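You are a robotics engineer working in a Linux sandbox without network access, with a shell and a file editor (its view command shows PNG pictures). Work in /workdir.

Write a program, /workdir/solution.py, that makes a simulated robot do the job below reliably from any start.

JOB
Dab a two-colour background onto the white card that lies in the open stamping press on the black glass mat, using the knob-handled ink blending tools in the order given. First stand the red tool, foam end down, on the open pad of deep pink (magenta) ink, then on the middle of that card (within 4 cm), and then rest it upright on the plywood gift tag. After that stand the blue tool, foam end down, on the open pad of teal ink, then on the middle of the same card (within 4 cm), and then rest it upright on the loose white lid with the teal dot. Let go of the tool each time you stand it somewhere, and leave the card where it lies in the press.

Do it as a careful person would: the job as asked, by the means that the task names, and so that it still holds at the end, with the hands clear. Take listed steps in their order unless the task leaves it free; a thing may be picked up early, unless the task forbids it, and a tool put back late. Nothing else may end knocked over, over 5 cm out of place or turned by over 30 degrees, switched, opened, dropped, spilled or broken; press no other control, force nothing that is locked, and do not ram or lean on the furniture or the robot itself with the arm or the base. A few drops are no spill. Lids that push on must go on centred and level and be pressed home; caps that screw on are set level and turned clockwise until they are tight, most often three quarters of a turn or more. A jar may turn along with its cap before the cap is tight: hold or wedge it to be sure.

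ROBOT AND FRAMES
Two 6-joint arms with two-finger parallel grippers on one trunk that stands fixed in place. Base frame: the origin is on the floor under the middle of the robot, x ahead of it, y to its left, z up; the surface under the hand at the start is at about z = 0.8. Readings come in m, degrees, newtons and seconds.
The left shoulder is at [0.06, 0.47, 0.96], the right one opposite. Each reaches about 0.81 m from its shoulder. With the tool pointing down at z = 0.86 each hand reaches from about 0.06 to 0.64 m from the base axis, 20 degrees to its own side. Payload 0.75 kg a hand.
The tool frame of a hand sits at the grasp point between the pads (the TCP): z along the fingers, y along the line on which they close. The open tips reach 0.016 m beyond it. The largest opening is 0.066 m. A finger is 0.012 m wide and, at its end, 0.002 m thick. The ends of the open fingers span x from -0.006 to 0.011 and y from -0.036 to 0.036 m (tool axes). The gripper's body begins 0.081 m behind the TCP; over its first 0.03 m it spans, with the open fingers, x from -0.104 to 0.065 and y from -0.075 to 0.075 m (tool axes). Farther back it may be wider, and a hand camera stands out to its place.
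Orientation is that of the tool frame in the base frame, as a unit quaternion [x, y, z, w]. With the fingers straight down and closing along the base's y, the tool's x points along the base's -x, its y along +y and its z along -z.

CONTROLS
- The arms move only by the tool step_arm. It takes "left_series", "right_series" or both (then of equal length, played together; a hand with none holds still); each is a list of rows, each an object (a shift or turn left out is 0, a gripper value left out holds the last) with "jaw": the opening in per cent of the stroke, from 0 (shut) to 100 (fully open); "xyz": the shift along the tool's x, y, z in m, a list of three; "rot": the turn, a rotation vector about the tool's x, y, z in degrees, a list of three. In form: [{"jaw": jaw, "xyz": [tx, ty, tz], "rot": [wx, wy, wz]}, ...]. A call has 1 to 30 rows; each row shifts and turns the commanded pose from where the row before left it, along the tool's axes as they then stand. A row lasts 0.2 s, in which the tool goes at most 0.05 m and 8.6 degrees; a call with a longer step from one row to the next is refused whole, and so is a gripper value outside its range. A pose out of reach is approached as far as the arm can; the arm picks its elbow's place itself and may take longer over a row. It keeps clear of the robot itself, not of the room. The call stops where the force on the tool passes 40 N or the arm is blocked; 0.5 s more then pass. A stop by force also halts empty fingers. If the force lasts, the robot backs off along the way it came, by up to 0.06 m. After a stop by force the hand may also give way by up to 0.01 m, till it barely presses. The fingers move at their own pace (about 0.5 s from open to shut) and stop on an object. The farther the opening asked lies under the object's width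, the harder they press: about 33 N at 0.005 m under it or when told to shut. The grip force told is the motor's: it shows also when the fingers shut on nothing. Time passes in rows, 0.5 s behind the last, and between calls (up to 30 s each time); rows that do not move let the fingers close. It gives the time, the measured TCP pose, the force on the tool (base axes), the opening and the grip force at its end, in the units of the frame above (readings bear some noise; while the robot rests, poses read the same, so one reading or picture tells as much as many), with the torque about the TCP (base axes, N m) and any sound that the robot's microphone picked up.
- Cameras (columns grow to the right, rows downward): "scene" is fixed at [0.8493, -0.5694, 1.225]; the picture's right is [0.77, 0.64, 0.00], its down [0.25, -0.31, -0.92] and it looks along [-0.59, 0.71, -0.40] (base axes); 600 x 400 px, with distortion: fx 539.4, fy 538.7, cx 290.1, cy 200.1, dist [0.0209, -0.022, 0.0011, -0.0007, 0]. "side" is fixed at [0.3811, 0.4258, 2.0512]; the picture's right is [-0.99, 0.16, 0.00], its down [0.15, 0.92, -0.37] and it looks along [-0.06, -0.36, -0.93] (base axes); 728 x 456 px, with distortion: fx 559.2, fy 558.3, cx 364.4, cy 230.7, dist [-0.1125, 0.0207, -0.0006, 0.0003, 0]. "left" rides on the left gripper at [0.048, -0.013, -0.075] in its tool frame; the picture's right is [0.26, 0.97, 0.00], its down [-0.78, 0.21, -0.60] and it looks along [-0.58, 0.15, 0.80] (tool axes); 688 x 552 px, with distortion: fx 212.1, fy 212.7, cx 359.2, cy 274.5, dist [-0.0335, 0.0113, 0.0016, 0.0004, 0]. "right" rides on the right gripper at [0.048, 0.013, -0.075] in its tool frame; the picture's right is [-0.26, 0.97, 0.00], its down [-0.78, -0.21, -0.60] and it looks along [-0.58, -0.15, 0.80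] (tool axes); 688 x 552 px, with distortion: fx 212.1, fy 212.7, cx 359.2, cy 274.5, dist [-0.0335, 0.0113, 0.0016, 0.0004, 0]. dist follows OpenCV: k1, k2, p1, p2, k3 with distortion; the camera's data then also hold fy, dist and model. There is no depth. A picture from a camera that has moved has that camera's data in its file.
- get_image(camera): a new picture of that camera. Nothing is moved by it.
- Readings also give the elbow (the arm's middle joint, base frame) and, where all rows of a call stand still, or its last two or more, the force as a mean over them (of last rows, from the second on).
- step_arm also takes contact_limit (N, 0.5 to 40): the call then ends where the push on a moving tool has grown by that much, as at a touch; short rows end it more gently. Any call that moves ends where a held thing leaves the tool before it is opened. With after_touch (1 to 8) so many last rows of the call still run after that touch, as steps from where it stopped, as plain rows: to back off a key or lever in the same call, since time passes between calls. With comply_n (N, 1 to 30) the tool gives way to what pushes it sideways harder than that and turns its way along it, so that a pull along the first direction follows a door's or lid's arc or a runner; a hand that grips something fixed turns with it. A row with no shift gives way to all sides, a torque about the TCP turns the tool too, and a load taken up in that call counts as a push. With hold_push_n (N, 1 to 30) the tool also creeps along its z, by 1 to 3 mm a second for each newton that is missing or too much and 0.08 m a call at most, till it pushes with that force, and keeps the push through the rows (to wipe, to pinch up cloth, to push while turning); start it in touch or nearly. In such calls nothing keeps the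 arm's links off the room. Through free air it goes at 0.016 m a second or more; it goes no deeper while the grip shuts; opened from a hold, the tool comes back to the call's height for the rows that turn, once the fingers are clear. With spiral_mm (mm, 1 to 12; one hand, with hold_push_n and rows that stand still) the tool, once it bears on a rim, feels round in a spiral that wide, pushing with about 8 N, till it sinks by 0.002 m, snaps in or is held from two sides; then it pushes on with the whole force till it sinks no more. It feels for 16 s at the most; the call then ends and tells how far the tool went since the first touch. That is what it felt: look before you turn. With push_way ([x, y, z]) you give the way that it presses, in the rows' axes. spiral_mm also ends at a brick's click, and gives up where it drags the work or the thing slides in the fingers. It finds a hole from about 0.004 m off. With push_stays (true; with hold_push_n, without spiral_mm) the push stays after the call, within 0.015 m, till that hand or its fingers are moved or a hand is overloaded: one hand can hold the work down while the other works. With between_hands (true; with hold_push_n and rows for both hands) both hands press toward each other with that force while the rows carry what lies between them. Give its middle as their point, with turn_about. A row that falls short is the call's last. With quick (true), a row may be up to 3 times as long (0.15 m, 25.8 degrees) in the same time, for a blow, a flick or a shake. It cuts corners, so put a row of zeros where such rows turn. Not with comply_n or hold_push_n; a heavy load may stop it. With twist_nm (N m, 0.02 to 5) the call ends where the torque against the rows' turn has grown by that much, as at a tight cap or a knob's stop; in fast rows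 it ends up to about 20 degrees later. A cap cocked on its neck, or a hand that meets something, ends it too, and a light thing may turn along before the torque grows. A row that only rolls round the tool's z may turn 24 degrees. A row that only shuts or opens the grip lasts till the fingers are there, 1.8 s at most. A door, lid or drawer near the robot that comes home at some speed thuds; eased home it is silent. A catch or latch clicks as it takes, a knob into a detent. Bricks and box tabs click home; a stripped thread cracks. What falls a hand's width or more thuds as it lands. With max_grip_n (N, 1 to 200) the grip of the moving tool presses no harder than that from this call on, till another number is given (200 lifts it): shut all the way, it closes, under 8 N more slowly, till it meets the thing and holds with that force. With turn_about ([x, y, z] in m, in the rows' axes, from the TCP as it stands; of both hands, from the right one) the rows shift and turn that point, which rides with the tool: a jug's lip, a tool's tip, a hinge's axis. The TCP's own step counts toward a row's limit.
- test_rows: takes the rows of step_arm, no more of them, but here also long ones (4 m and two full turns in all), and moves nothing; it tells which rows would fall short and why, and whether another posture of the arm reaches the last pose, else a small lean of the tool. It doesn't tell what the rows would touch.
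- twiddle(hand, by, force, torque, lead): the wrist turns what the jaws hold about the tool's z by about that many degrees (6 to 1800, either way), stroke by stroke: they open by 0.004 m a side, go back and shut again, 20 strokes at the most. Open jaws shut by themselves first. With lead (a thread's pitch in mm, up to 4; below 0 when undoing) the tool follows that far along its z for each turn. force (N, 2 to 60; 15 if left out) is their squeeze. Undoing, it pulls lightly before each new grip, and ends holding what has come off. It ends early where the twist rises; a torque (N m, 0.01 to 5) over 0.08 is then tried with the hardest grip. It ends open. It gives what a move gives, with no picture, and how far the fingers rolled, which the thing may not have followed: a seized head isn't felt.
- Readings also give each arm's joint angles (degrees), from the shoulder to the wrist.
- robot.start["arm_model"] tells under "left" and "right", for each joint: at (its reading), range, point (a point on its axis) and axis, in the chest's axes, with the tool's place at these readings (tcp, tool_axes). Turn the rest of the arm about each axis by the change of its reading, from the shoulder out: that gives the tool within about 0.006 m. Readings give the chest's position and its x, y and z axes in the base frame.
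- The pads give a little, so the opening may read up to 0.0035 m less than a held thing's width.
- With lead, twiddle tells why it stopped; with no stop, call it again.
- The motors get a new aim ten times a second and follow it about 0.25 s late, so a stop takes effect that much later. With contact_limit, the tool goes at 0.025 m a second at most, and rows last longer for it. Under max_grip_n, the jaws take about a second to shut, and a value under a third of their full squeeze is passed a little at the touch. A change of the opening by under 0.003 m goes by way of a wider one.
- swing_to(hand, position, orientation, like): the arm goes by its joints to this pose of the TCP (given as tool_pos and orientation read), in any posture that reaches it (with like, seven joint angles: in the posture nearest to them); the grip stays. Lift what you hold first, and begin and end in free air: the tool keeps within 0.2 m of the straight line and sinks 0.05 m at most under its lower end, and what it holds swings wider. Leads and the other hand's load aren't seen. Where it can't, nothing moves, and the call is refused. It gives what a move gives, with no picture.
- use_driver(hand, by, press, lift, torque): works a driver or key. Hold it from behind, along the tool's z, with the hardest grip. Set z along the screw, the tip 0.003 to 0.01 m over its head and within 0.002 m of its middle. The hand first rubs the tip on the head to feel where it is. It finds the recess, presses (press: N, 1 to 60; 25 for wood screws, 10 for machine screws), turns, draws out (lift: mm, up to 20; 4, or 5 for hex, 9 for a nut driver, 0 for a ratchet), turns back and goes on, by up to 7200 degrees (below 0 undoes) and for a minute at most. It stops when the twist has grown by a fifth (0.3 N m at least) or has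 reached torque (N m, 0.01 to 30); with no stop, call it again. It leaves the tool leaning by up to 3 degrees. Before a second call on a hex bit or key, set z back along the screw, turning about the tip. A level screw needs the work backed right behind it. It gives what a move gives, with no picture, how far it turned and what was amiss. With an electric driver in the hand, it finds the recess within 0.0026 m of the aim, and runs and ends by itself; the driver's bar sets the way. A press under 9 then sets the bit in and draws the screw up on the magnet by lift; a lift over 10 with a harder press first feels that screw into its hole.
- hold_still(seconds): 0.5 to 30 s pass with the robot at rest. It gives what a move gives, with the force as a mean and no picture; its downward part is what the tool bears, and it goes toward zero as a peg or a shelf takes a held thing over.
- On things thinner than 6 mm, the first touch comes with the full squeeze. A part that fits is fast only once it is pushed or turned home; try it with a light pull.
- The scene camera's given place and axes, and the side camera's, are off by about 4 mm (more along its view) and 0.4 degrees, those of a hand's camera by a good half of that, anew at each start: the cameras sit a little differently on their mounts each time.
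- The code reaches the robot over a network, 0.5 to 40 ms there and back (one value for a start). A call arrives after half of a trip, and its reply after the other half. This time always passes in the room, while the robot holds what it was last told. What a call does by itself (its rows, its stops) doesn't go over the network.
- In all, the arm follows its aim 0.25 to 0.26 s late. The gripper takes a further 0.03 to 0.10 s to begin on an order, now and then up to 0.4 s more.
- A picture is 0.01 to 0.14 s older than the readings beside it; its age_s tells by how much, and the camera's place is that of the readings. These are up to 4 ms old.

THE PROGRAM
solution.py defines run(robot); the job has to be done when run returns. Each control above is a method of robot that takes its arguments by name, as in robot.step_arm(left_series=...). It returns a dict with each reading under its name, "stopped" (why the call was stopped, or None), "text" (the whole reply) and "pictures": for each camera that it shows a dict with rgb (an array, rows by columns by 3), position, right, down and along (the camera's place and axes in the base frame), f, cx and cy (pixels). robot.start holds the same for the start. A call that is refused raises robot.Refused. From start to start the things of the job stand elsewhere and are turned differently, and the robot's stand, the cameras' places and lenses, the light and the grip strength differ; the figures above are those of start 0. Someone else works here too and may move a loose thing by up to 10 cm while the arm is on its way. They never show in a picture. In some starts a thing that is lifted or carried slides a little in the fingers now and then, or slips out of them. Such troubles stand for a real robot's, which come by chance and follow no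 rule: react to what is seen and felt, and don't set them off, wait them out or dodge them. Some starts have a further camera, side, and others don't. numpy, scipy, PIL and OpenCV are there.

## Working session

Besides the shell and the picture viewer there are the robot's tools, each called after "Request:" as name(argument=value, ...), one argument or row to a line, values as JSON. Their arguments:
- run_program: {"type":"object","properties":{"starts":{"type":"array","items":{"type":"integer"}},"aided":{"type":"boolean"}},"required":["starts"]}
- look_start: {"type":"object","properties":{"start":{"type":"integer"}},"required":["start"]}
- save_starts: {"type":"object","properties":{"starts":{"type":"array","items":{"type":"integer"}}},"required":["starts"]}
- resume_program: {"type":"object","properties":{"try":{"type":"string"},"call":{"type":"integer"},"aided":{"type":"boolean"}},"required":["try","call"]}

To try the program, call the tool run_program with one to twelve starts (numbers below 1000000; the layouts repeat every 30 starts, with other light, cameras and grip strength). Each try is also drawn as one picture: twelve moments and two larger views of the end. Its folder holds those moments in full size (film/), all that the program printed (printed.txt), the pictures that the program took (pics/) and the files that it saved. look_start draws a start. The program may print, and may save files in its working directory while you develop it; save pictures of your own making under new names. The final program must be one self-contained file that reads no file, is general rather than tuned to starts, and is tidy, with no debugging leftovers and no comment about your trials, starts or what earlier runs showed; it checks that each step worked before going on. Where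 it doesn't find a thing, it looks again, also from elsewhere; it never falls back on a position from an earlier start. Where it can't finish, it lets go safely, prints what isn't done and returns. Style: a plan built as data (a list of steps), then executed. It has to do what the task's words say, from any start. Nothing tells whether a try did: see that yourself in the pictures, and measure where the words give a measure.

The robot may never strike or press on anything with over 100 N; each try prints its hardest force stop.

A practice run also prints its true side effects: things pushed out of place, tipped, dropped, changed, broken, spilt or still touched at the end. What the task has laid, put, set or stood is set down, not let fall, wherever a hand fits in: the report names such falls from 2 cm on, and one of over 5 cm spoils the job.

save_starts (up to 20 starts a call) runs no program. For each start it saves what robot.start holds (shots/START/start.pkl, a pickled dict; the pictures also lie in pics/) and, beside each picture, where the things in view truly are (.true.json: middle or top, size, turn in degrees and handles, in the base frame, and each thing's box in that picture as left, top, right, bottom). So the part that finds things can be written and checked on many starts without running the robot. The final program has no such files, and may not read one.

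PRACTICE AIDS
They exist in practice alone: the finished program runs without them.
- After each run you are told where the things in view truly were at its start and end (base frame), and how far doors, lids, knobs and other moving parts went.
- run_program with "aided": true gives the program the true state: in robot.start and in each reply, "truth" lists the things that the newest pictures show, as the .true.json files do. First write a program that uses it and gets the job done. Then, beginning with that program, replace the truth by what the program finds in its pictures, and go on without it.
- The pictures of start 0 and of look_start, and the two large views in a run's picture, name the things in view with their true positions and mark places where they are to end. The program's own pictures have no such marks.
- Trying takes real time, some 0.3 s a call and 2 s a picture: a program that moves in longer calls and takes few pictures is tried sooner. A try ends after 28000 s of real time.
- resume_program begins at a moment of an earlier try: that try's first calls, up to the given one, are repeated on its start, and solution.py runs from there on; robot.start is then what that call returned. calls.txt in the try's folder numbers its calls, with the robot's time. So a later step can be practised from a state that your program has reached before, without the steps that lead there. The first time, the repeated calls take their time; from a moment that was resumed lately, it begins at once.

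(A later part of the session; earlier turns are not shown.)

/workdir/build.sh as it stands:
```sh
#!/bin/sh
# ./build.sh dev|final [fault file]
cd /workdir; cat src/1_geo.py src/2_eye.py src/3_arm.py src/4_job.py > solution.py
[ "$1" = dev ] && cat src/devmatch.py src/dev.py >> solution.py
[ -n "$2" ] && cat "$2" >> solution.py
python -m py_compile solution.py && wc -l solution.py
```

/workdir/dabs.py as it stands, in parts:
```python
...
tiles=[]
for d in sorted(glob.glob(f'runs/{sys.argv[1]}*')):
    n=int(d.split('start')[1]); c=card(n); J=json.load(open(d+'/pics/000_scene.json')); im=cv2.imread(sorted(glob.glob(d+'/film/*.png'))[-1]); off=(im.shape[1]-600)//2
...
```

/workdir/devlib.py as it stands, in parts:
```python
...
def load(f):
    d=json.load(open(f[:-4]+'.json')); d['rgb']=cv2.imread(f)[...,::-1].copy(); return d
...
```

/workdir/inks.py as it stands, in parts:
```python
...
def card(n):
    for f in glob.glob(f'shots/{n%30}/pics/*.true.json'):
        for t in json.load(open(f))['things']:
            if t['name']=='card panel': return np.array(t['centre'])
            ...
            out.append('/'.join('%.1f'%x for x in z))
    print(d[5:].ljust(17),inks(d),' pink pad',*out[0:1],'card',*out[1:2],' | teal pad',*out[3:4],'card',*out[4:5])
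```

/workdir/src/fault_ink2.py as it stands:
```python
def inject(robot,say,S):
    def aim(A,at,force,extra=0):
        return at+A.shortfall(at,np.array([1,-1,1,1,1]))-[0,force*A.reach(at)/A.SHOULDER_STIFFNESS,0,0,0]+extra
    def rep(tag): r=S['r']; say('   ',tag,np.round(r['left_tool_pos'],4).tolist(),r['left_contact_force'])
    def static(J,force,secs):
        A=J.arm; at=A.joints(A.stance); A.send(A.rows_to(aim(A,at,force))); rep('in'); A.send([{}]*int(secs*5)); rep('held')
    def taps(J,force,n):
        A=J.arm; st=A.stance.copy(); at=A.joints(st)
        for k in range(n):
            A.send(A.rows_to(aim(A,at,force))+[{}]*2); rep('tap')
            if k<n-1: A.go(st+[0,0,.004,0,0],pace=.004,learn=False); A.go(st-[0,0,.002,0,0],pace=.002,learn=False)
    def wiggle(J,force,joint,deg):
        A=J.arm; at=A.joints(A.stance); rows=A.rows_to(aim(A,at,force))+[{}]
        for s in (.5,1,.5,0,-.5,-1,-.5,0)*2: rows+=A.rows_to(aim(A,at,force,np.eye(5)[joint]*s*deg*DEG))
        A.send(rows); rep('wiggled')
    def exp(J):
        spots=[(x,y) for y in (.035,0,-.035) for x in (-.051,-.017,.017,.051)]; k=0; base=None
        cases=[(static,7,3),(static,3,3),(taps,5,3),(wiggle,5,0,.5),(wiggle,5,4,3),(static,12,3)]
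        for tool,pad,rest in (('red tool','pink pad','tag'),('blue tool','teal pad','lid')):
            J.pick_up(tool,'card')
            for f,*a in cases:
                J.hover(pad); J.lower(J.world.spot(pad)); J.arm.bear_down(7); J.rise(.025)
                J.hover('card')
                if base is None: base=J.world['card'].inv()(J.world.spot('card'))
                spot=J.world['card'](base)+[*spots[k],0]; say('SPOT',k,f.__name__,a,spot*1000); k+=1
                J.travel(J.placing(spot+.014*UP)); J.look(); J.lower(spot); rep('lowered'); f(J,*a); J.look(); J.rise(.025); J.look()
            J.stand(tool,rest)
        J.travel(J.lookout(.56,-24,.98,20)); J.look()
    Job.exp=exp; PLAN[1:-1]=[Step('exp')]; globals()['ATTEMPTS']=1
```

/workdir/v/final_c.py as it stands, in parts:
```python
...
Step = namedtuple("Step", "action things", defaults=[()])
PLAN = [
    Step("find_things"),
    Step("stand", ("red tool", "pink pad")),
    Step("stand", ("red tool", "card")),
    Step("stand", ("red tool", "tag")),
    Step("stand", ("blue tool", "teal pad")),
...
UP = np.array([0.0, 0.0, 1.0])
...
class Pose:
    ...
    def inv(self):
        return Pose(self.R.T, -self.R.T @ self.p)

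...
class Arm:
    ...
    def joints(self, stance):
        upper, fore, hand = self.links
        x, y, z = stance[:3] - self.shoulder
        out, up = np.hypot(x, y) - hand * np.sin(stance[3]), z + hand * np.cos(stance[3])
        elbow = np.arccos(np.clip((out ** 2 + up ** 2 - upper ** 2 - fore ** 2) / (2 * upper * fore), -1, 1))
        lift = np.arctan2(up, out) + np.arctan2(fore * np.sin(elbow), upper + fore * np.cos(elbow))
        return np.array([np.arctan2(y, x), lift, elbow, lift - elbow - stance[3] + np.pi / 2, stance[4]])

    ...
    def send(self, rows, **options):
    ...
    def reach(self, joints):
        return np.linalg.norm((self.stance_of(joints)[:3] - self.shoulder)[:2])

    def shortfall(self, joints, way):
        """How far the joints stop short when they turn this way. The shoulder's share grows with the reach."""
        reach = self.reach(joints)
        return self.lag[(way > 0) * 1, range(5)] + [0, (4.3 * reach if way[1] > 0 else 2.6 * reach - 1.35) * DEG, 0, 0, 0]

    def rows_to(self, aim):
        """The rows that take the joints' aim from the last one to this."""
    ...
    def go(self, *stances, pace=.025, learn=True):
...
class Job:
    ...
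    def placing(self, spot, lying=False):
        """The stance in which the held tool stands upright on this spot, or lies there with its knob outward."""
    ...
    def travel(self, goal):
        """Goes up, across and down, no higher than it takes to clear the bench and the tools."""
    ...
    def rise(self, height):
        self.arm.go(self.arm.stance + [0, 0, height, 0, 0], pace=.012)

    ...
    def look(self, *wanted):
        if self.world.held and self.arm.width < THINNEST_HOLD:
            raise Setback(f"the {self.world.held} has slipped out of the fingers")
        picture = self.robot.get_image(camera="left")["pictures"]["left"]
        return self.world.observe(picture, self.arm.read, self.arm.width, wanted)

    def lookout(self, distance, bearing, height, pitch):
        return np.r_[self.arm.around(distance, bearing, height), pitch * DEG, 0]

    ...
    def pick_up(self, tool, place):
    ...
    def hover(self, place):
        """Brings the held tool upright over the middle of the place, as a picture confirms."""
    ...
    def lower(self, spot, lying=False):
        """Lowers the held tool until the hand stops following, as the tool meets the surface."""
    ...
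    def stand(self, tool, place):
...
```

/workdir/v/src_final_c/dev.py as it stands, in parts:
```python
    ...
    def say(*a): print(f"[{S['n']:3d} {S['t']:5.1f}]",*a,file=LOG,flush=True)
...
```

Request:
run_program(
  starts=[543376,976346],
  aided=true,
)

```text
start 543376: the program ran to its end; ended at 504 s after 318 calls; force stops 0; side effects: none; picture: runs/041_start543376/film.png
truly, at the start (base frame, m): ink blending tool middle [0.471, 0.173, 0.835], turned -86.0 degrees; pink ink pad middle [0.412, 0.051, 0.809], turned -2.0 degrees; card panel middle [0.667, 0.184, 0.81], its own corners [[0.596, 0.237, 0.81], [0.598, 0.128, 0.81], [0.739, 0.131, 0.81], [0.737, 0.24, 0.81]], 100% lying open; plywood gift tag middle [0.427, -0.121, 0.801], turned 30.0 degrees; ink blending tool middle [0.307, 0.25, 0.835], turned 99.0 degrees; teal ink pad middle [0.308, 0.098, 0.809], turned 174.0 degrees; teal ink pad lid middle [0.3, -0.08, 0.806], turned -90.0 degrees; grey ink pad lid middle [0.529, -0.072, 0.82], turned 2.0 degrees; grey ink pad middle [0.529, -0.072, 0.814], turned 2.0 degrees; lilac ink pad middle [0.659, 0.346, 0.814], turned -105.0 degrees; masking tape strip middle [0.642, 0.076, 0.813], turned -90.0 degrees; stamping press middle [0.698, 0.16, 0.812], turned -90.0 degrees; scrap paper sheet middle [0.698, 0.162, 0.809], its own corners [[0.589, 0.244, 0.809], [0.59, 0.079, 0.809], [0.807, 0.08, 0.809], [0.806, 0.246, 0.809]], 100% lying open; glass craft mat middle [0.708, 0.106, 0.802], turned -90.0 degrees
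truly, at the end (base frame, m): ink blending tool middle [0.429, -0.123, 0.838], turned -105.0 degrees; pink ink pad middle [0.413, 0.05, 0.809], turned -2.0 degrees; card panel middle [0.667, 0.185, 0.81], its own corners [[0.596, 0.238, 0.81], [0.598, 0.129, 0.81], [0.739, 0.131, 0.81], [0.737, 0.24, 0.81]], 100% lying open; plywood gift tag middle [0.427, -0.121, 0.801], turned 30.0 degrees; ink blending tool middle [0.3, -0.081, 0.848], turned 72.0 degrees; teal ink pad middle [0.298, 0.107, 0.809], turned 173.0 degrees; teal ink pad lid middle [0.3, -0.08, 0.806], turned -90.0 degrees; grey ink pad lid middle [0.529, -0.072, 0.82], turned 2.0 degrees; cleaning cloth middle [0.405, -0.674, 0.803], its own corners [[0.296, -0.577, 0.803], [0.305, -0.772, 0.803], [0.502, -0.764, 0.806], [0.493, -0.57, 0.803]], 100% lying open; grey ink pad middle [0.529, -0.072, 0.814], turned 2.0 degrees; masking tape strip middle [0.642, 0.076, 0.813], turned -90.0 degrees; stamping press middle [0.698, 0.16, 0.812], turned -90.0 degrees; scrap paper sheet middle [0.698, 0.163, 0.809], its own corners [[0.589, 0.245, 0.809], [0.59, 0.079, 0.809], [0.807, 0.08, 0.809], [0.806, 0.246, 0.809]], 100% lying open; lilac ink pad middle [0.659, 0.346, 0.814], turned -105.0 degrees; glass craft mat middle [0.708, 0.107, 0.802], turned -90.0 degrees; background stamp middle [0.67, -0.063, 0.817], turned -89.0 degrees
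truly, parts that move: stamping press lid turns from 0 (shut) to 181 (open) degrees: 181 at the start, 181 to 181 on the way, 181 at the end

start 976346: the program ran to its end; ended at 264 s after 157 calls; force stops 0; side effects: none; picture: runs/041_start976346/film.png
truly, at the start (base frame, m): ink blending tool middle [0.407, 0.236, 0.835], turned 96.0 degrees; pink ink pad middle [0.432, 0.126, 0.809], turned 23.0 degrees; card panel middle [0.667, 0.184, 0.81], its own corners [[0.596, 0.236, 0.81], [0.598, 0.127, 0.81], [0.739, 0.131, 0.81], [0.737, 0.24, 0.81]], 100% lying open; plywood gift tag middle [0.366, -0.196, 0.801], turned 164.0 degrees; ink blending tool middle [0.312, 0.251, 0.835], turned -11.0 degrees; teal ink pad middle [0.288, 0.097, 0.809], turned -12.0 degrees; teal ink pad lid middle [0.3, -0.08, 0.806], turned -90.0 degrees; grey ink pad lid middle [0.529, -0.072, 0.82], turned 2.0 degrees; grey ink pad middle [0.529, -0.072, 0.814], turned 2.0 degrees; masking tape strip middle [0.642, 0.076, 0.813], turned -90.0 degrees; background stamp middle [0.67, -0.064, 0.817], turned -89.0 degrees; lilac ink pad middle [0.659, 0.346, 0.814], turned -105.0 degrees; stamping press middle [0.698, 0.16, 0.812], turned -90.0 degrees; scrap paper sheet middle [0.698, 0.162, 0.809], its own corners [[0.589, 0.244, 0.809], [0.59, 0.079, 0.809], [0.807, 0.08, 0.809], [0.806, 0.245, 0.809]], 100% lying open; stamping press lid middle [0.699, -0.046, 0.812], turned to 181.0 degrees (shut 0.0, open 181.0); foam pad middle [0.699, -0.055, 0.807], its own corners [[0.586, 0.023, 0.807], [0.594, -0.143, 0.806], [0.812, -0.133, 0.807], [0.804, 0.033, 0.807]], 100% lying open
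truly, at the end (base frame, m): ink blending tool middle [0.417, 0.409, 0.835], turned 112.0 degrees; pink ink pad middle [0.433, 0.125, 0.809], turned 22.0 degrees; card panel middle [0.666, 0.184, 0.81], its own corners [[0.595, 0.236, 0.81], [0.597, 0.127, 0.81], [0.738, 0.131, 0.81], [0.735, 0.24, 0.81]], 100% lying open; plywood gift tag middle [0.366, -0.196, 0.801], turned 164.0 degrees; ink blending tool middle [0.312, 0.251, 0.835], turned -11.0 degrees; teal ink pad middle [0.288, 0.097, 0.809], turned -12.0 degrees; teal ink pad lid middle [0.3, -0.08, 0.806], turned -90.0 degrees; grey ink pad lid middle [0.529, -0.072, 0.82], turned 2.0 degrees; cleaning cloth middle [0.405, -0.674, 0.803], its own corners [[0.296, -0.577, 0.803], [0.305, -0.772, 0.803], [0.501, -0.764, 0.806], [0.493, -0.57, 0.803]], 100% lying open; grey ink pad middle [0.529, -0.072, 0.814], turned 2.0 degrees; masking tape strip middle [0.642, 0.076, 0.813], turned -90.0 degrees; scrap paper sheet middle [0.697, 0.163, 0.809], its own corners [[0.588, 0.245, 0.809], [0.589, 0.079, 0.809], [0.806, 0.08, 0.809], [0.805, 0.246, 0.809]], 100% lying open; stamping press middle [0.698, 0.16, 0.812], turned -90.0 degrees; lilac ink pad middle [0.659, 0.346, 0.814], turned -105.0 degrees; glass craft mat middle [0.708, 0.106, 0.802], turned -90.0 degrees
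truly, parts that move: stamping press lid turns from 0 (shut) to 181 (open) degrees: 181 at the start, 181 to 181 on the way, 181 at the end; embosser crank turns from 0 (shut) to 360 (open) degrees: 0 at the start, 0 to 0 on the way, 0 at the end; embossing folder leaf turns from 0 (shut) to 112 (open) degrees: -0 at the start, -0 to -0 on the way, -0 at the end; embosser platform slides from 0 (shut) to 252 (open) mm: 0 at the start, 0 to 0 on the way, 0 at the end
Stopped: the red tool needs another grip for the tag. Not done:
- exp
```

```bash
cd /workdir; for d in runs/041*; do echo $d; grep -E "SPOT|\]     " $d/trace.txt | cut -c1-120; done; python3 - <<'E'
import glob,cv2,numpy as np
ims=[]
for d in sorted(glob.glob('runs/041*')):
    f=sorted(glob.glob(d+'/film/*.png'))[-1]; im=cv2.imread(f); print(im.shape)
    import sys; sys.path.insert(0,'.')
    from inks import card
    import json
    n=int(d.split('start')[1]); c=card(n); J=json.load(open(d+'/pics/000_scene.json')); off=(im.shape[1]-600)//2
    g=np.arange(-90,91,.3)/1000; X,Y=np.meshgrid(g,-g); P=np.dstack([X+c[0],Y+c[1],0*X+.8105]).reshape(-1,3)
    L=(P-J['position'])@np.array([J['right'],J['down'],J['along']]).T
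    uv=cv2.projectPoints(L,np.zeros(3),np.zeros(3),np.array([[J['f'],0,J['cx']+off],[0,J['fy'],J['cy']],[0,0,1]]),np.array(J['dist'],float))[0].reshape(len(g),len(g),2).astype(np.float32)
    ims.append(cv2.remap(im,uv,None,cv2.INTER_LINEAR))
cv2.imwrite('v/a.png',np.hstack(ims))
E
```

```text
runs/041_start543376
[ 29  44.4] SPOT 0 static [7, 3] [619.5 217.4 809.8]
[ 33  50.6]     lowered [0.6232, 0.2177, 0.8691] [5.2, -3.0, 7.2]
[ 34  51.3]     in [0.6231, 0.2179, 0.8686] [-15.3, 5.2, 8.9]
[ 35  54.8]     held [0.6234, 0.2179, 0.8688] [-11.7, 4.8, 9.6]
[ 50  76.6] SPOT 1 static [3, 3] [653.6 218.6 810. ]
[ 54  82.3]     lowered [0.6562, 0.2163, 0.8691] [1.7, -0.4, 6.3]
[ 55  83.0]     in [0.6562, 0.2162, 0.8687] [-9.3, 4.0, 5.5]
[ 56  86.5]     held [0.6563, 0.2162, 0.8687] [-7.1, 2.3, 5.2]
[ 71 108.0] SPOT 2 taps [5, 3] [687.5 219.  810.1]
[ 76 115.0]     lowered [0.6884, 0.215, 0.8686] [6.5, -3.3, 8.6]
[ 77 116.1]     tap [0.6893, 0.2145, 0.8684] [9.9, -3.8, 11.0]
[ 80 121.1]     tap [0.6894, 0.2141, 0.8684] [9.8, -4.3, 10.7]
[ 83 125.8]     tap [0.6878, 0.2146, 0.8683] [-12.6, 4.9, 7.7]
[ 98 148.1] SPOT 3 wiggle [5, 0, 0.5] [721.2 219.6 810.2]
[102 153.7]     lowered [0.7196, 0.2185, 0.8703] [-2.7, 1.9, 4.4]
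[103 157.8]     wiggled [0.7214, 0.2202, 0.8688] [-28.0, 10.1, 3.0]
[119 182.5] SPOT 4 wiggle [5, 4, 3] [618.9 184.  810.3]
[124 189.9]     lowered [0.6232, 0.182, 0.8684] [4.8, -1.8, 8.9]
[125 194.1]     wiggled [0.6248, 0.1831, 0.8682] [-5.8, 2.6, 7.0]
[140 216.0] SPOT 5 static [12, 3] [653.  184.3 810.4]
[144 221.6]     lowered [0.6557, 0.1811, 0.8688] [5.6, -3.7, 7.3]
[145 222.4]     in [0.656, 0.181, 0.8682] [-9.9, 6.0, 14.2]
[146 225.9]     held [0.6563, 0.1807, 0.868] [-7.1, 4.1, 15.4]
[183 279.8] SPOT 6 static [7, 3] [691.6 185.5 810.6]
[187 285.5]     lowered [0.6929, 0.1825, 0.8657] [7.7, -4.1, 7.3]
[188 286.2]     in [0.693, 0.1824, 0.8652] [15.9, -8.7, 13.2]
[189 289.7]     held [0.6929, 0.1822, 0.8651] [11.9, -5.8, 12.9]
[204 314.6] SPOT 7 static [3, 3] [727.9 187.4 810.6]
[208 320.4]     lowered [0.7055, 0.1916, 0.8656] [-29.3, 13.2, 2.2]
[209 321.1]     in [0.7055, 0.1908, 0.8653] [-21.8, 8.6, 2.8]
[210 324.6]     held [0.7055, 0.1905, 0.8652] [-8.2, 2.4, 5.3]
[225 349.5] SPOT 8 taps [5, 3] [625.9 152.  810.6]
[230 356.8]     lowered [0.6257, 0.1454, 0.8652] [1.2, -2.2, 7.9]
[231 357.9]     tap [0.6257, 0.1453, 0.8651] [-6.5, 3.7, 9.2]
[234 362.2]     tap [0.6262, 0.1458, 0.865] [-10.4, 6.3, 8.0]
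[237 366.6]     tap [0.626, 0.1464, 0.865] [-4.3, 3.0, 10.7]
[252 391.5] SPOT 9 wiggle [5, 0, 0.5] [659.1 150.6 810.7]
[256 397.0]     lowered [0.6539, 0.1472, 0.8671] [3.4, -1.9, 7.0]
[257 401.1]     wiggled [0.6536, 0.1474, 0.8659] [-3.8, 1.8, 8.1]
[272 426.5] SPOT 10 wiggle [5, 4, 3] [691.1 150.1 810.7]
[277 434.0]     lowered [0.6914, 0.1435, 0.8657] [2.5, -1.5, 7.1]
[278 438.1]     wiggled [0.6913, 0.1432, 0.8657] [0.6, -3.3, 9.3]
[293 463.4] SPOT 11 static [12, 3] [723.6 149.3 810.8]
[298 471.5]     lowered [0.724, 0.1426, 0.8654] [0.7, 0.3, 6.6]
[299 472.2]     in [0.7246, 0.1424, 0.8649] [-9.9, 3.4, 14.7]
[300 475.7]     held [0.7248, 0.1424, 0.8648] [-6.7, 2.7, 15.3]
runs/041_start976346
[ 27  42.2] SPOT 0 static [7, 3] [625.6 223.5 809.9]
[ 31  49.0]     lowered [0.6242, 0.2157, 0.8609] [-1.5, -0.1, 7.4]
[ 32  50.0]     in [0.6253, 0.2165, 0.8567] [-12.6, 6.0, 8.5]
[ 33  53.5]     held [0.6262, 0.2165, 0.8565] [-12.0, 4.6, 7.8]
[ 48  76.7] SPOT 1 static [3, 3] [660.7 223.6 810.1]
[ 52  82.8]     lowered [0.662, 0.2175, 0.8566] [-0.7, 1.2, 6.3]
[ 53  83.7]     in [0.6621, 0.2174, 0.8563] [-1.1, 0.9, 7.0]
[ 54  87.2]     held [0.6623, 0.2176, 0.8563] [-1.4, 0.5, 7.4]
[ 69 110.6] SPOT 2 taps [5, 3] [695.2 223.8 810.2]
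[ 73 116.7]     lowered [0.697, 0.2143, 0.8577] [-22.9, 10.6, 2.0]
[ 74 117.8]     tap [0.6965, 0.2118, 0.8565] [-21.5, 7.1, 6.4]
[ 77 122.3]     tap [0.6957, 0.2123, 0.857] [-18.7, 6.3, 6.8]
[ 80 127.6]     tap [0.6968, 0.2133, 0.8562] [-11.7, 4.1, 7.2]
[ 95 151.9] SPOT 3 wiggle [5, 0, 0.5] [729.4 224.1 810.3]
[ 99 158.3]     lowered [0.7179, 0.2224, 0.8544] [-16.0, 5.7, 4.3]
[100 162.4]     wiggled [0.7189, 0.2217, 0.8536] [-1.6, 0.0, 7.5]
[115 187.2] SPOT 4 wiggle [5, 4, 3] [619.  186.9 809.5]
[119 193.9]     lowered [0.6303, 0.181, 0.8519] [-10.1, 4.5, 4.6]
[120 198.1]     wiggled [0.6303, 0.1798, 0.8514] [-16.8, 7.6, 8.5]
[135 221.8] SPOT 5 static [12, 3] [652.6 187.  809.5]
[140 229.4]     lowered [0.6634, 0.1799, 0.8499] [9.1, -5.7, 9.2]
[141 230.2]     in [0.6641, 0.1799, 0.8454] [0.1, -0.5, 12.8]
[142 233.7]     held [0.6636, 0.1799, 0.8426] [-2.7, 1.5, 13.1]
(400, 640, 3)
(400, 640, 3)
```

View /workdir/v/a.png

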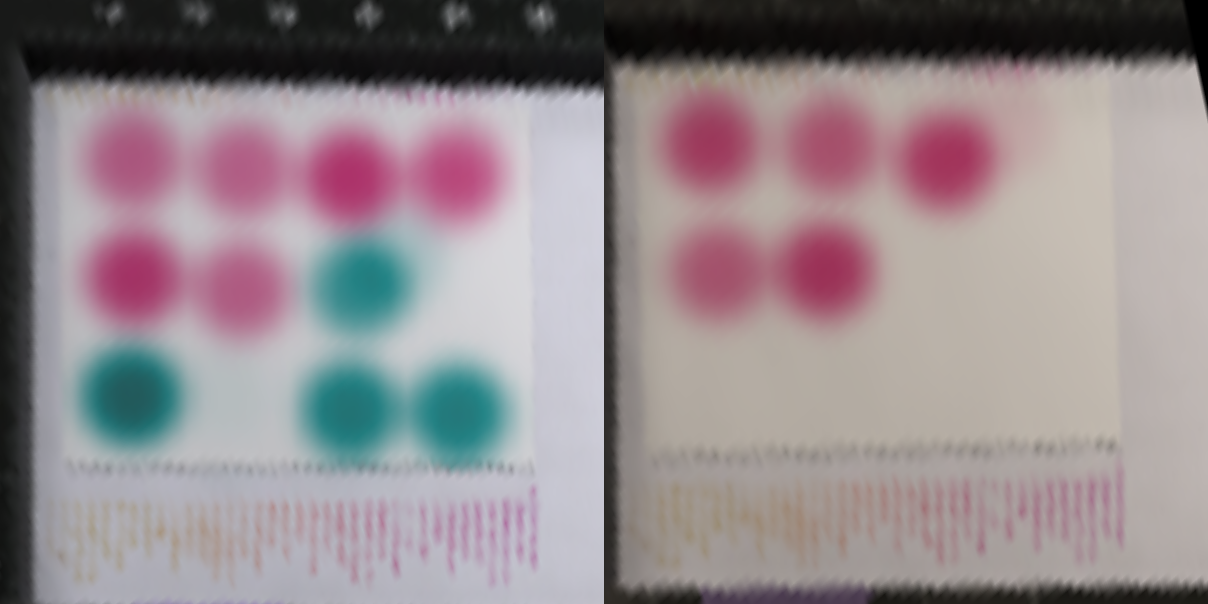

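```bash
cd /workdir
cat > src/fault_ink3.py <<'E'


def inject(robot,say,S):
    def rep(tag): r=S['r']; say('   ',tag,np.round(r['left_tool_pos'],4).tolist(),r['left_contact_force'])
    def tap(J,gap,force,n,hold):
        A=J.arm; at=A.joints(A.stance); reach=A.reach(at)
        down=at+A.shortfall(at,np.array([1,-1,1,1,1]))-[0,force*reach/A.SHOULDER_STIFFNESS+gap/reach,0,0,0]
        start=A.aim.copy(); down=np.where([0,1,0,0,0],down,start); rows=[]
        for a in np.linspace(start,down,n+1)[1:]: rows+=A.rows_to(a)
        A.send(rows+[{}]*hold); rep('tap')
    def exp(J):
        spots=[(x,y) for y in (.035,0,-.035) for x in (-.051,-.017,.017,.051)]; k=0; base=None
        cases=[(7,2,4),(7,5,4),(7,10,4)]
        for tool,pad,rest in (('red tool','pink pad','tag'),('blue tool','teal pad','lid')):
            for rnd in range(2):
                J.stand(tool,pad); J.pick_up(tool,'tag')
                for i,a in enumerate(cases):
                    if i: J.hover(pad); J.lower(J.world.spot(pad)); J.arm.send([{}]*10); J.rise(.025)
                    J.hover('card')
                    if base is None: base=J.world['card'].inv()(J.world.spot('card'))
                    spot=J.world['card'](base)+[*spots[k],0]; say('SPOT',k,a,spot*1000); k+=1
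                    J.travel(J.placing(spot+.02*UP)); J.look(); J.arm.go(J.placing(spot+.007*UP),pace=.005); J.look(); rep('over')
                    tap(J,J.world[tool].p[2]-spot[2],*a); J.look(); J.rise(.025); J.look()
            J.stand(tool,rest)
        J.travel(J.lookout(.56,-24,.98,20)); J.look()
    Job.exp=exp; PLAN[1:-1]=[Step('exp')]; globals()['ATTEMPTS']=1; globals()['DABBED']=()
E
cat > spots.py <<'E'
import glob,cv2,numpy as np,sys,json
from inks import card
ims=[]
for d in sorted(glob.glob(f'runs/{sys.argv[1]}*')):
    im=cv2.imread(sorted(glob.glob(d+'/film/*.png'))[-1])
    n=int(d.split('start')[1]); c=card(n); J=json.load(open(d+'/pics/000_scene.json')); off=(im.shape[1]-600)//2
    g=np.arange(-95,96,.5)/1000; X,Y=np.meshgrid(g,-g); P=np.dstack([X+c[0],Y+c[1],0*X+.8105]).reshape(-1,3)
    L=(P-J['position'])@np.array([J['right'],J['down'],J['along']]).T
    uv=cv2.projectPoints(L,np.zeros(3),np.zeros(3),np.array([[J['f'],0,J['cx']+off],[0,J['fy'],J['cy']],[0,0,1]]),np.array(J['dist'],float))[0].reshape(len(g),len(g),2).astype(np.float32)
    T=cv2.remap(im,uv,None,cv2.INTER_LINEAR); cv2.putText(T,str(n),(3,16),0,.6,(0,255,255),2); ims.append(T)
ims+=[ims[0]*0]*(-len(ims)%4)
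cv2.imwrite('v/a.png',np.vstack([np.hstack(ims[i:i+4]) for i in range(0,len(ims),4)]))
E
./build.sh dev src/fault_ink3.py
```

```text
1106 solution.py
```

Request:
run_program(
  starts=[543376,976346,494445],
  aided=true,
)

```text
start 543376: the program ran to its end; ended at 390 s after 266 calls; force stops 0; side effects: dauber tipped; dauber is still touched; picture: runs/042_start543376/film.png
truly, at the start (base frame, m): ink blending tool middle [0.471, 0.173, 0.835], turned -86.0 degrees; pink ink pad middle [0.412, 0.051, 0.809], turned -2.0 degrees; card panel middle [0.667, 0.184, 0.81], its own corners [[0.596, 0.237, 0.81], [0.598, 0.128, 0.81], [0.739, 0.131, 0.81], [0.737, 0.24, 0.81]], 100% lying open; plywood gift tag middle [0.427, -0.121, 0.801], turned 30.0 degrees; ink blending tool middle [0.307, 0.25, 0.835], turned 99.0 degrees; teal ink pad middle [0.308, 0.098, 0.809], turned 174.0 degrees; teal ink pad lid middle [0.3, -0.08, 0.806], turned -90.0 degrees; grey ink pad lid middle [0.529, -0.072, 0.82], turned 2.0 degrees; grey ink pad middle [0.529, -0.072, 0.814], turned 2.0 degrees; lilac ink pad middle [0.659, 0.346, 0.814], turned -105.0 degrees; masking tape strip middle [0.642, 0.076, 0.813], turned -90.0 degrees; stamping press middle [0.698, 0.16, 0.812], turned -90.0 degrees; scrap paper sheet middle [0.698, 0.162, 0.809], its own corners [[0.589, 0.244, 0.809], [0.59, 0.079, 0.809], [0.807, 0.08, 0.809], [0.806, 0.246, 0.809]], 100% lying open; glass craft mat middle [0.708, 0.106, 0.802], turned -90.0 degrees
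truly, at the end (base frame, m): ink blending tool middle [0.426, -0.122, 0.838], turned -105.0 degrees; pink ink pad middle [0.413, 0.05, 0.809], turned -2.0 degrees; card panel middle [0.668, 0.184, 0.81], its own corners [[0.596, 0.237, 0.81], [0.599, 0.128, 0.81], [0.74, 0.131, 0.81], [0.737, 0.24, 0.81]], 100% lying open; plywood gift tag middle [0.427, -0.121, 0.801], turned 30.0 degrees; ink blending tool middle [-0.01, 0.068, 1.248], turned 20.0 degrees; teal ink pad middle [0.308, 0.098, 0.809], turned 174.0 degrees; teal ink pad lid middle [0.3, -0.08, 0.806], turned -90.0 degrees; cleaning cloth middle [0.405, -0.674, 0.803], its own corners [[0.296, -0.577, 0.803], [0.305, -0.772, 0.803], [0.502, -0.764, 0.806], [0.493, -0.57, 0.803]], 100% lying open
truly, parts that move: stamping press lid turns from 0 (shut) to 181 (open) degrees: 181 at the start, 181 to 181 on the way, 181 at the end
Stopped: row 1 steps farther than a row can; nothing moved. Not done:
- exp

start 976346: the program ran to its end; ended at 497 s after 343 calls; force stops 0; side effects: none; picture: runs/042_start976346/film.png
truly, at the start (base frame, m): ink blending tool middle [0.407, 0.236, 0.835], turned 96.0 degrees; pink ink pad middle [0.432, 0.126, 0.809], turned 23.0 degrees; card panel middle [0.667, 0.184, 0.81], its own corners [[0.596, 0.236, 0.81], [0.598, 0.127, 0.81], [0.739, 0.131, 0.81], [0.737, 0.24, 0.81]], 100% lying open; plywood gift tag middle [0.366, -0.196, 0.801], turned 164.0 degrees; ink blending tool middle [0.312, 0.251, 0.835], turned -11.0 degrees; teal ink pad middle [0.288, 0.097, 0.809], turned -12.0 degrees; teal ink pad lid middle [0.3, -0.08, 0.806], turned -90.0 degrees; grey ink pad lid middle [0.529, -0.072, 0.82], turned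 2.0 degrees; grey ink pad middle [0.529, -0.072, 0.814], turned 2.0 degrees; masking tape strip middle [0.642, 0.076, 0.813], turned -90.0 degrees; background stamp middle [0.67, -0.064, 0.817], turned -89.0 degrees; lilac ink pad middle [0.659, 0.346, 0.814], turned -105.0 degrees; stamping press middle [0.698, 0.16, 0.812], turned -90.0 degrees; scrap paper sheet middle [0.698, 0.162, 0.809], its own corners [[0.589, 0.244, 0.809], [0.59, 0.079, 0.809], [0.807, 0.08, 0.809], [0.806, 0.245, 0.809]], 100% lying open; stamping press lid middle [0.699, -0.046, 0.812], turned to 181.0 degrees (shut 0.0, open 181.0); foam pad middle [0.699, -0.055, 0.807], its own corners [[0.586, 0.023, 0.807], [0.594, -0.143, 0.806], [0.812, -0.133, 0.807], [0.804, 0.033, 0.807]], 100% lying open
truly, at the end (base frame, m): ink blending tool middle [0.366, -0.199, 0.838], turned 56.0 degrees; pink ink pad middle [0.433, 0.126, 0.809], turned 23.0 degrees; card panel middle [0.668, 0.184, 0.81], its own corners [[0.596, 0.237, 0.81], [0.599, 0.128, 0.81], [0.74, 0.132, 0.81], [0.737, 0.241, 0.81]], 100% lying open; plywood gift tag middle [0.366, -0.196, 0.801], turned 164.0 degrees; ink blending tool middle [0.3, -0.082, 0.848], turned -37.0 degrees; teal ink pad middle [0.289, 0.097, 0.809], turned -12.0 degrees; teal ink pad lid middle [0.3, -0.08, 0.806], turned -90.0 degrees; grey ink pad lid middle [0.529, -0.072, 0.82], turned 2.0 degrees; cleaning cloth middle [0.405, -0.674, 0.803], its own corners [[0.296, -0.577, 0.803], [0.305, -0.772, 0.803], [0.501, -0.764, 0.806], [0.493, -0.57, 0.803]], 100% lying open; grey ink pad middle [0.529, -0.072, 0.814], turned 2.0 degrees; masking tape strip middle [0.642, 0.076, 0.813], turned -90.0 degrees; stamping press middle [0.698, 0.16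, 0.812], turned -90.0 degrees; scrap paper sheet middle [0.698, 0.163, 0.809], its own corners [[0.589, 0.245, 0.809], [0.59, 0.079, 0.809], [0.807, 0.08, 0.809], [0.806, 0.246, 0.809]], 100% lying open; lilac ink pad middle [0.659, 0.346, 0.814], turned -105.0 degrees; glass craft mat middle [0.708, 0.106, 0.802], turned -90.0 degrees
truly, parts that move: stamping press lid turns from 0 (shut) to 181 (open) degrees: 181 at the start, 181 to 181 on the way, 181 at the end; tools drawer slides from 0 (shut) to 340 (open) mm: 0 at the start, 0 to 0 on the way, 0 at the end

start 494445: the program ran to its end; ended at 506 s after 352 calls; force stops 0; side effects: none; picture: runs/042_start494445/film.png
truly, at the start (base frame, m): ink blending tool middle [0.453, 0.233, 0.835], turned -91.0 degrees; pink ink pad middle [0.417, 0.078, 0.809], turned -172.0 degrees; card panel middle [0.667, 0.234, 0.81], its own corners [[0.596, 0.286, 0.81], [0.598, 0.177, 0.81], [0.739, 0.181, 0.81], [0.737, 0.29, 0.81]], 100% lying open; plywood gift tag middle [0.432, -0.142, 0.801], turned -49.0 degrees; ink blending tool middle [0.264, 0.246, 0.835], turned 5.0 degrees; teal ink pad middle [0.289, 0.087, 0.809], turned 109.0 degrees; teal ink pad lid middle [0.3, -0.03, 0.806], turned -90.0 degrees; grey ink pad lid middle [0.529, -0.022, 0.82], turned 2.0 degrees; grey ink pad middle [0.529, -0.022, 0.814], turned 2.0 degrees; lilac ink pad middle [0.659, 0.396, 0.814], turned -105.0 degrees; stamping press middle [0.698, 0.21, 0.812], turned -90.0 degrees; scrap paper sheet middle [0.698, 0.212, 0.809], its own corners [[0.589, 0.294, 0.809], [0.59, 0.129, 0.809], [0.807, 0.13, 0.809], [0.806, 0.295, 0.809]], 100% lying open; masking tape strip middle [0.642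, 0.126, 0.813], turned -90.0 degrees; background stamp middle [0.67, -0.014, 0.817], turned -89.0 degrees; lilac ink pad lid middle [0.778, 0.405, 0.811], turned -91.0 degrees; glass craft mat middle [0.708, 0.156, 0.802], turned -90.0 degrees
truly, at the end (base frame, m): ink blending tool middle [0.432, -0.143, 0.838], turned -115.0 degrees; pink ink pad middle [0.418, 0.078, 0.809], turned -172.0 degrees; card panel middle [0.667, 0.233, 0.81], its own corners [[0.596, 0.286, 0.81], [0.598, 0.177, 0.81], [0.739, 0.18, 0.81], [0.737, 0.289, 0.81]], 100% lying open; plywood gift tag middle [0.432, -0.142, 0.801], turned -49.0 degrees; ink blending tool middle [0.3, -0.031, 0.848], turned -5.0 degrees; teal ink pad middle [0.289, 0.087, 0.809], turned 109.0 degrees; teal ink pad lid middle [0.3, -0.03, 0.806], turned -90.0 degrees; grey ink pad lid middle [0.529, -0.022, 0.82], turned 2.0 degrees; grey ink pad middle [0.529, -0.022, 0.814], turned 2.0 degrees; cleaning cloth middle [0.405, -0.624, 0.803], its own corners [[0.296, -0.527, 0.803], [0.305, -0.722, 0.803], [0.501, -0.714, 0.806], [0.493, -0.52, 0.803]], 100% lying open; masking tape strip middle [0.642, 0.126, 0.813], turned -90.0 degrees; scrap paper sheet middle [0.698, 0.212, 0.809], its own corners [[0.589, 0.294, 0.809], [0.59, 0.129, 0.809], [0.807, 0.129, 0.809], [0.807, 0.295, 0.809]], 100% lying open; stamping press middle [0.698, 0.21, 0.812], turned -90.0 degrees; glass craft mat middle [0.708, 0.156, 0.802], turned -90.0 degrees; background stamp middle [0.67, -0.013, 0.817], turned -89.0 degrees; lilac ink pad middle [0.659, 0.396, 0.814], turned -105.0 degrees
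truly, parts that move: embossing folder leaf turns from 0 (shut) to 112 (open) degrees: -0 at the start, -0 to -0 on the way, -0 at the end; stamping press lid turns from 0 (shut) to 181 (open) degrees: 181 at the start, 181 to 181 on the way, 181 at the end
```

```bash
cd /workdir; tail -45 runs/042_start543376/trace.txt | cut -c1-260; python3 spots.py 042
```

```text
[228 313.6] go [0.631, 0.211, 0.91] [44.5  1.7] err [ 0.3 -0.8  1.8] [0.2 0.1] e 70 F [-18.1, 8.1, -0.2] w 0.0197
[229 313.6] look [-0.1  0.   2.1] [3.7 1.  3.6] card*0.91/0.7 HELD 0.95 knob [ 4.5 -0.6 -1.4] axis 45 tilt [-0.  -1.5] footz 0.8544 TRUE z 0.8535 tilt 0  CARD [-31.  21.]
[230 315.9] go [0.675, 0.185, 0.883] [45.2 -0.5] err [ 1.1 -1.4  3. ] [0.3 0.1] e 53 F [6.7, -2.1, 6.1] w 0.0197
[231 315.9] look [-0.6 -0.3  2.7] [6.6 1.6 1.1] card*0.88/0.5 HELD 0.95 knob [ 4.3 -0.7 -1.4] axis 45 tilt [-0.5  0.5] footz 0.8255 TRUE z 0.8265 tilt 1  CARD [-31.  21.]
[231 315.9] SPOT 7 (7, 5, 4) [725.8 186.5 810.9]
[232 318.6] go [0.723, 0.184, 0.891] [44.8 -0.1] err [ 0.1  1.  -3.3] [-0.7 -0. ] e 29 F [-10.4, 5.1, 2.4] w 0.0197
[233 318.6] look [-0.3 -0.6  2.8] [7.1 2.1 1.8] card*1.00/0.3 HELD 0.95 knob [ 4.6 -0.8 -1.3] axis 45 tilt [-0.1 -0.2] footz 0.8280 TRUE z 0.8295 tilt 1  CARD [-31.  21.]
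[234 320.5] go [0.723, 0.184, 0.877] [44.1 -0.5] err [ 0.3 -0.6  1.5] [0.4 0. ] e 30 F [0.6, 0.2, 4.8] w 0.0197
[235 320.5] look [-0.3 -0.5  2.8] [7.1 2.2 1.7] card*1.00/0.4 HELD 0.95 knob [ 4.8 -0.8 -1.3] axis 45 tilt [-0.5  0.3] footz 0.8191 TRUE z 0.8205 tilt 1  CARD [-31.  21.]
[235 320.5]     over [0.7232, 0.1831, 0.8789] [0.6, 0.2, 4.8]
[236 323.1]     tap [0.7209, 0.1779, 0.868] [-10.2, 2.2, 9.5]
[237 323.1] look [-0.6 -0.1  2.4] [7.3 3.  2.2] card*1.00/0.5 HELD 0.95 knob [ 4.6 -0.4 -1.1] axis 45 tilt [0.8 0.5] footz 0.8088 TRUE z 0.8095 tilt 2  CARD [-31.  21.]
[238 325.3] go [0.721, 0.178, 0.893] [44.2 -0.8] err [ 1.4 -1.  -1.9] [-0.2 -0.2] e 26 F [4.3, -0.3, -7.2] w 0.0197
[239 325.3] look [-0.5 -0.2  2.4] [7.9 2.7 1.7] card*1.00/0.3 HELD 0.95 knob [ 4.7 -0.8 -1.3] axis 45 tilt [0.6 0.6] footz 0.8315 TRUE z 0.8325 tilt 2  CARD [-31.  21.]
[239 325.3] == hover teal pad
[240 331.7] go [0.228, 0.068, 0.912] [44.1 -0.6] err [0.1 2.8 4. ] [0.7 0.2] e 119 F [6.3, -13.2, -4.1] w 0.0197
[241 331.7] look [-1.5  0.2  2.2] [-3.8 -1.3  0.2] pink*0.94/1.0 teal*0.87/1.0 lid*1.00/0.6 card*0.93/0.5 tag*0.77/0.4 HELD 1.00 knob [ 4.3 -1.2 -1.1] axis 46 tilt [0.8 0.6] footz 0.8546 TRUE z 0.8575 tilt 1  CARD [-31.  21.]
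[242 334.2] go [0.309, 0.094, 0.893] [44.7  0.9] err [-0.6  1.2 -0.1] [ 0.  -0.1] e 117 F [-0.6, 2.0, 6.5] w 0.0197
[243 334.2] look [-1.1  0.3  2. ] [-4.6 -0.7  2.5] pink*0.89/0.7 teal*0.90/0.5 lid*1.00/1.0 card*0.96/0.9 tag*1.00/0.1 HELD 1.00 knob [ 3.8 -0.9 -1.8] axis 47 tilt [ 0.6 -1. ] footz 0.8345 TRUE z 0.8345 tilt 0  CARD [-31.  21.]
[244 336.2] go [0.311, 0.093, 0.88] [45.9  0.7] err [ 0.5 -1.4  1.4] [ 0.2 -0.3] e 117 F [0.2, -3.7, 6.6] w 0.0197
[245 337.9] go [0.311, 0.093, 0.871] [45.9  0.7] err [ 1.4 -1.   4.8] [ 0.8 -0.1] e 118 F [1.6, -0.5, 10.0] w 0.0197
[247 342.1] go [0.313, 0.092, 0.901] [46.7  0.7] err [-2.3  2.4 -3.3] [-0.  -0.1] e 117 F [0.4, 2.7, -10.1] w 0.0197
[247 342.1] == hover card
[248 343.7] TEXT ["left hand out of reach, approached as far as the arm can: row 4 (row 4: the arm can't take that pose from this posture; short by 0.01 m and 1.0 degrees)"]
[248 343.7] go [0.629, 0.212, 0.91] [46.5  1. ] err [-277.7 -101.8   -3.8] [ 0.3 -0.4] e 114 F [-8.0, 10.8, 0.3] w 0.0197
[249 343.7] look [-1.2  0.2  1.9] [-5.3  0.4  2.3] pink*1.00/0.5 teal*1.00/0.5 lid*0.98/1.0 card*0.96/1.0 red *0.74/0.8 tag*0.93/0.8 HELD 1.00 knob [ 4.1 -0.4 -2.1] axis 47 tilt [0.2 0.9] footz 0.8480 TRUE z 0.8475 tilt 1  CARD [-31.  21.]
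[250 349.2] TEXT ["left hand out of reach, approached as far as the arm can: row 20 (row 20: the arm can't take that pose from this posture; short by 0.015 m and 1.0 degrees)"]
[250 349.2] go [0.684, 0.185, 0.883] [46.7  1.9] err [-358.2 -100.1   16. ] [-0.2 -1.3] e 114 F [-9.2, 9.1, 2.1] w 0.0197
[251 349.2] look [-1.1  0.2  1.9] [-3.6  0.7  2.2] pink*0.92/0.6 teal*0.97/0.4 lid*0.99/1.0 card*0.95/0.8 red :0.50/0.3 tag*0.90/0.5 HELD 0.99 knob [ 3.7 -0.9 -1.9] axis 48 tilt [ 0.2 -0.5] footz 0.8411 TRUE z 0.8415 tilt 0  CARD [-31.  21.]
[251 349.2] SPOT 8 (7, 10, 4) [623.3 151.4 811. ]
[252 355.7] go [0.631, 0.15, 0.889] [47.4  1.2] err [-357.5  -68.    16.4] [-0.9 -2.4] e 119 F [2.7, 0.0, 1.0] w 0.0197
[253 355.7] look [-0.9  0.4  2.2] [-3.7  0.4  1.9] pink*0.94/1.0 teal*1.00/0.6 lid*1.00/1.0 card*1.00/0.7 HELD 0.95 knob [ 3.8 -0.8 -1.1] axis 47 tilt [-0.1 -0.2] footz 0.8465 TRUE z 0.8475 tilt 1  CARD [-31.  21.]
[256 375.5] go [0.63, 0.15, 0.877] [47.1  0.7] err [-358.8  -65.5   12. ] [-1.1 -0.8] e 120 F [-8.1, 9.6, 2.5] w 0.0192
[257 375.5] look [-1.1  0.2  2.1] [-3.7 -0.2  1.7] pink*0.88/1.0 teal*0.98/0.7 lid*1.00/0.7 card*0.95/0.6 HELD 0.18 knob [ 3.8 -0.8 -1.1] axis 47 tilt [-0.5 -0.7] footz 0.8299 TRUE z 0.8445 tilt 61  CARD [-31.  21.]
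[257 375.5]     over [0.2717, 0.0848, 0.8892] [-8.1, 9.6, 2.5]
[258 379.5]     tap [0.2567, 0.1148, 1.2162] [3.1, 0.0, -9.0]
[259 379.5] look [-1.1  0.2  2.1] [-1.4 -0.1  0.7]  HELD 0.18 knob [ 3.8 -0.8 -1.1] axis 47 tilt [-16.   21.7] footz 1.1614 TRUE z 1.1775 tilt 89  
[260 385.0] go [0.257, 0.115, 1.241] [74.5  0.9] err [-342.1  110.7   16.2] [-3.7 -9. ] e 103 F [3.9, -2.1, -10.4] w 0.0192
[261 385.0] look [-1.1  0.2  2.1] [-0.5 -0.   0.2]  HELD 0.17 knob [ 3.8 -0.8 -1.1] axis 47 tilt [-1.3 26. ] footz 1.2017 TRUE z 1.2185 tilt 87  
[261 385.0] == stand blue tool teal pad
[261 385.0] == hover teal pad
[261 385.0] == park
[262 386.2] TEXT ['left hand out of reach, approached as far as the arm can: row 2 (row 2: joint 1 at its end (1 is at the shoulder); short by 0.005 m and 0.0 degrees)']
[263 389.9] go [0.419, 0.408, 0.901] [47.3  0.9] err [-433.3 -324.1  351.2] [ 20.8 -13.4] e 92 F [-0.7, -1.9, 6.9] w 0.0192
[264 389.9] look [0.2 1.  0.5] [ 2.  -1.6  0.4] red *0.91/1.0 tag*1.00/0.5 HELD 0.12 knob [ 3.8 -0.8 -1.1] axis 47 tilt [-0.7 21.7] footz 1.1947 TRUE z 1.2125 tilt 84  
```

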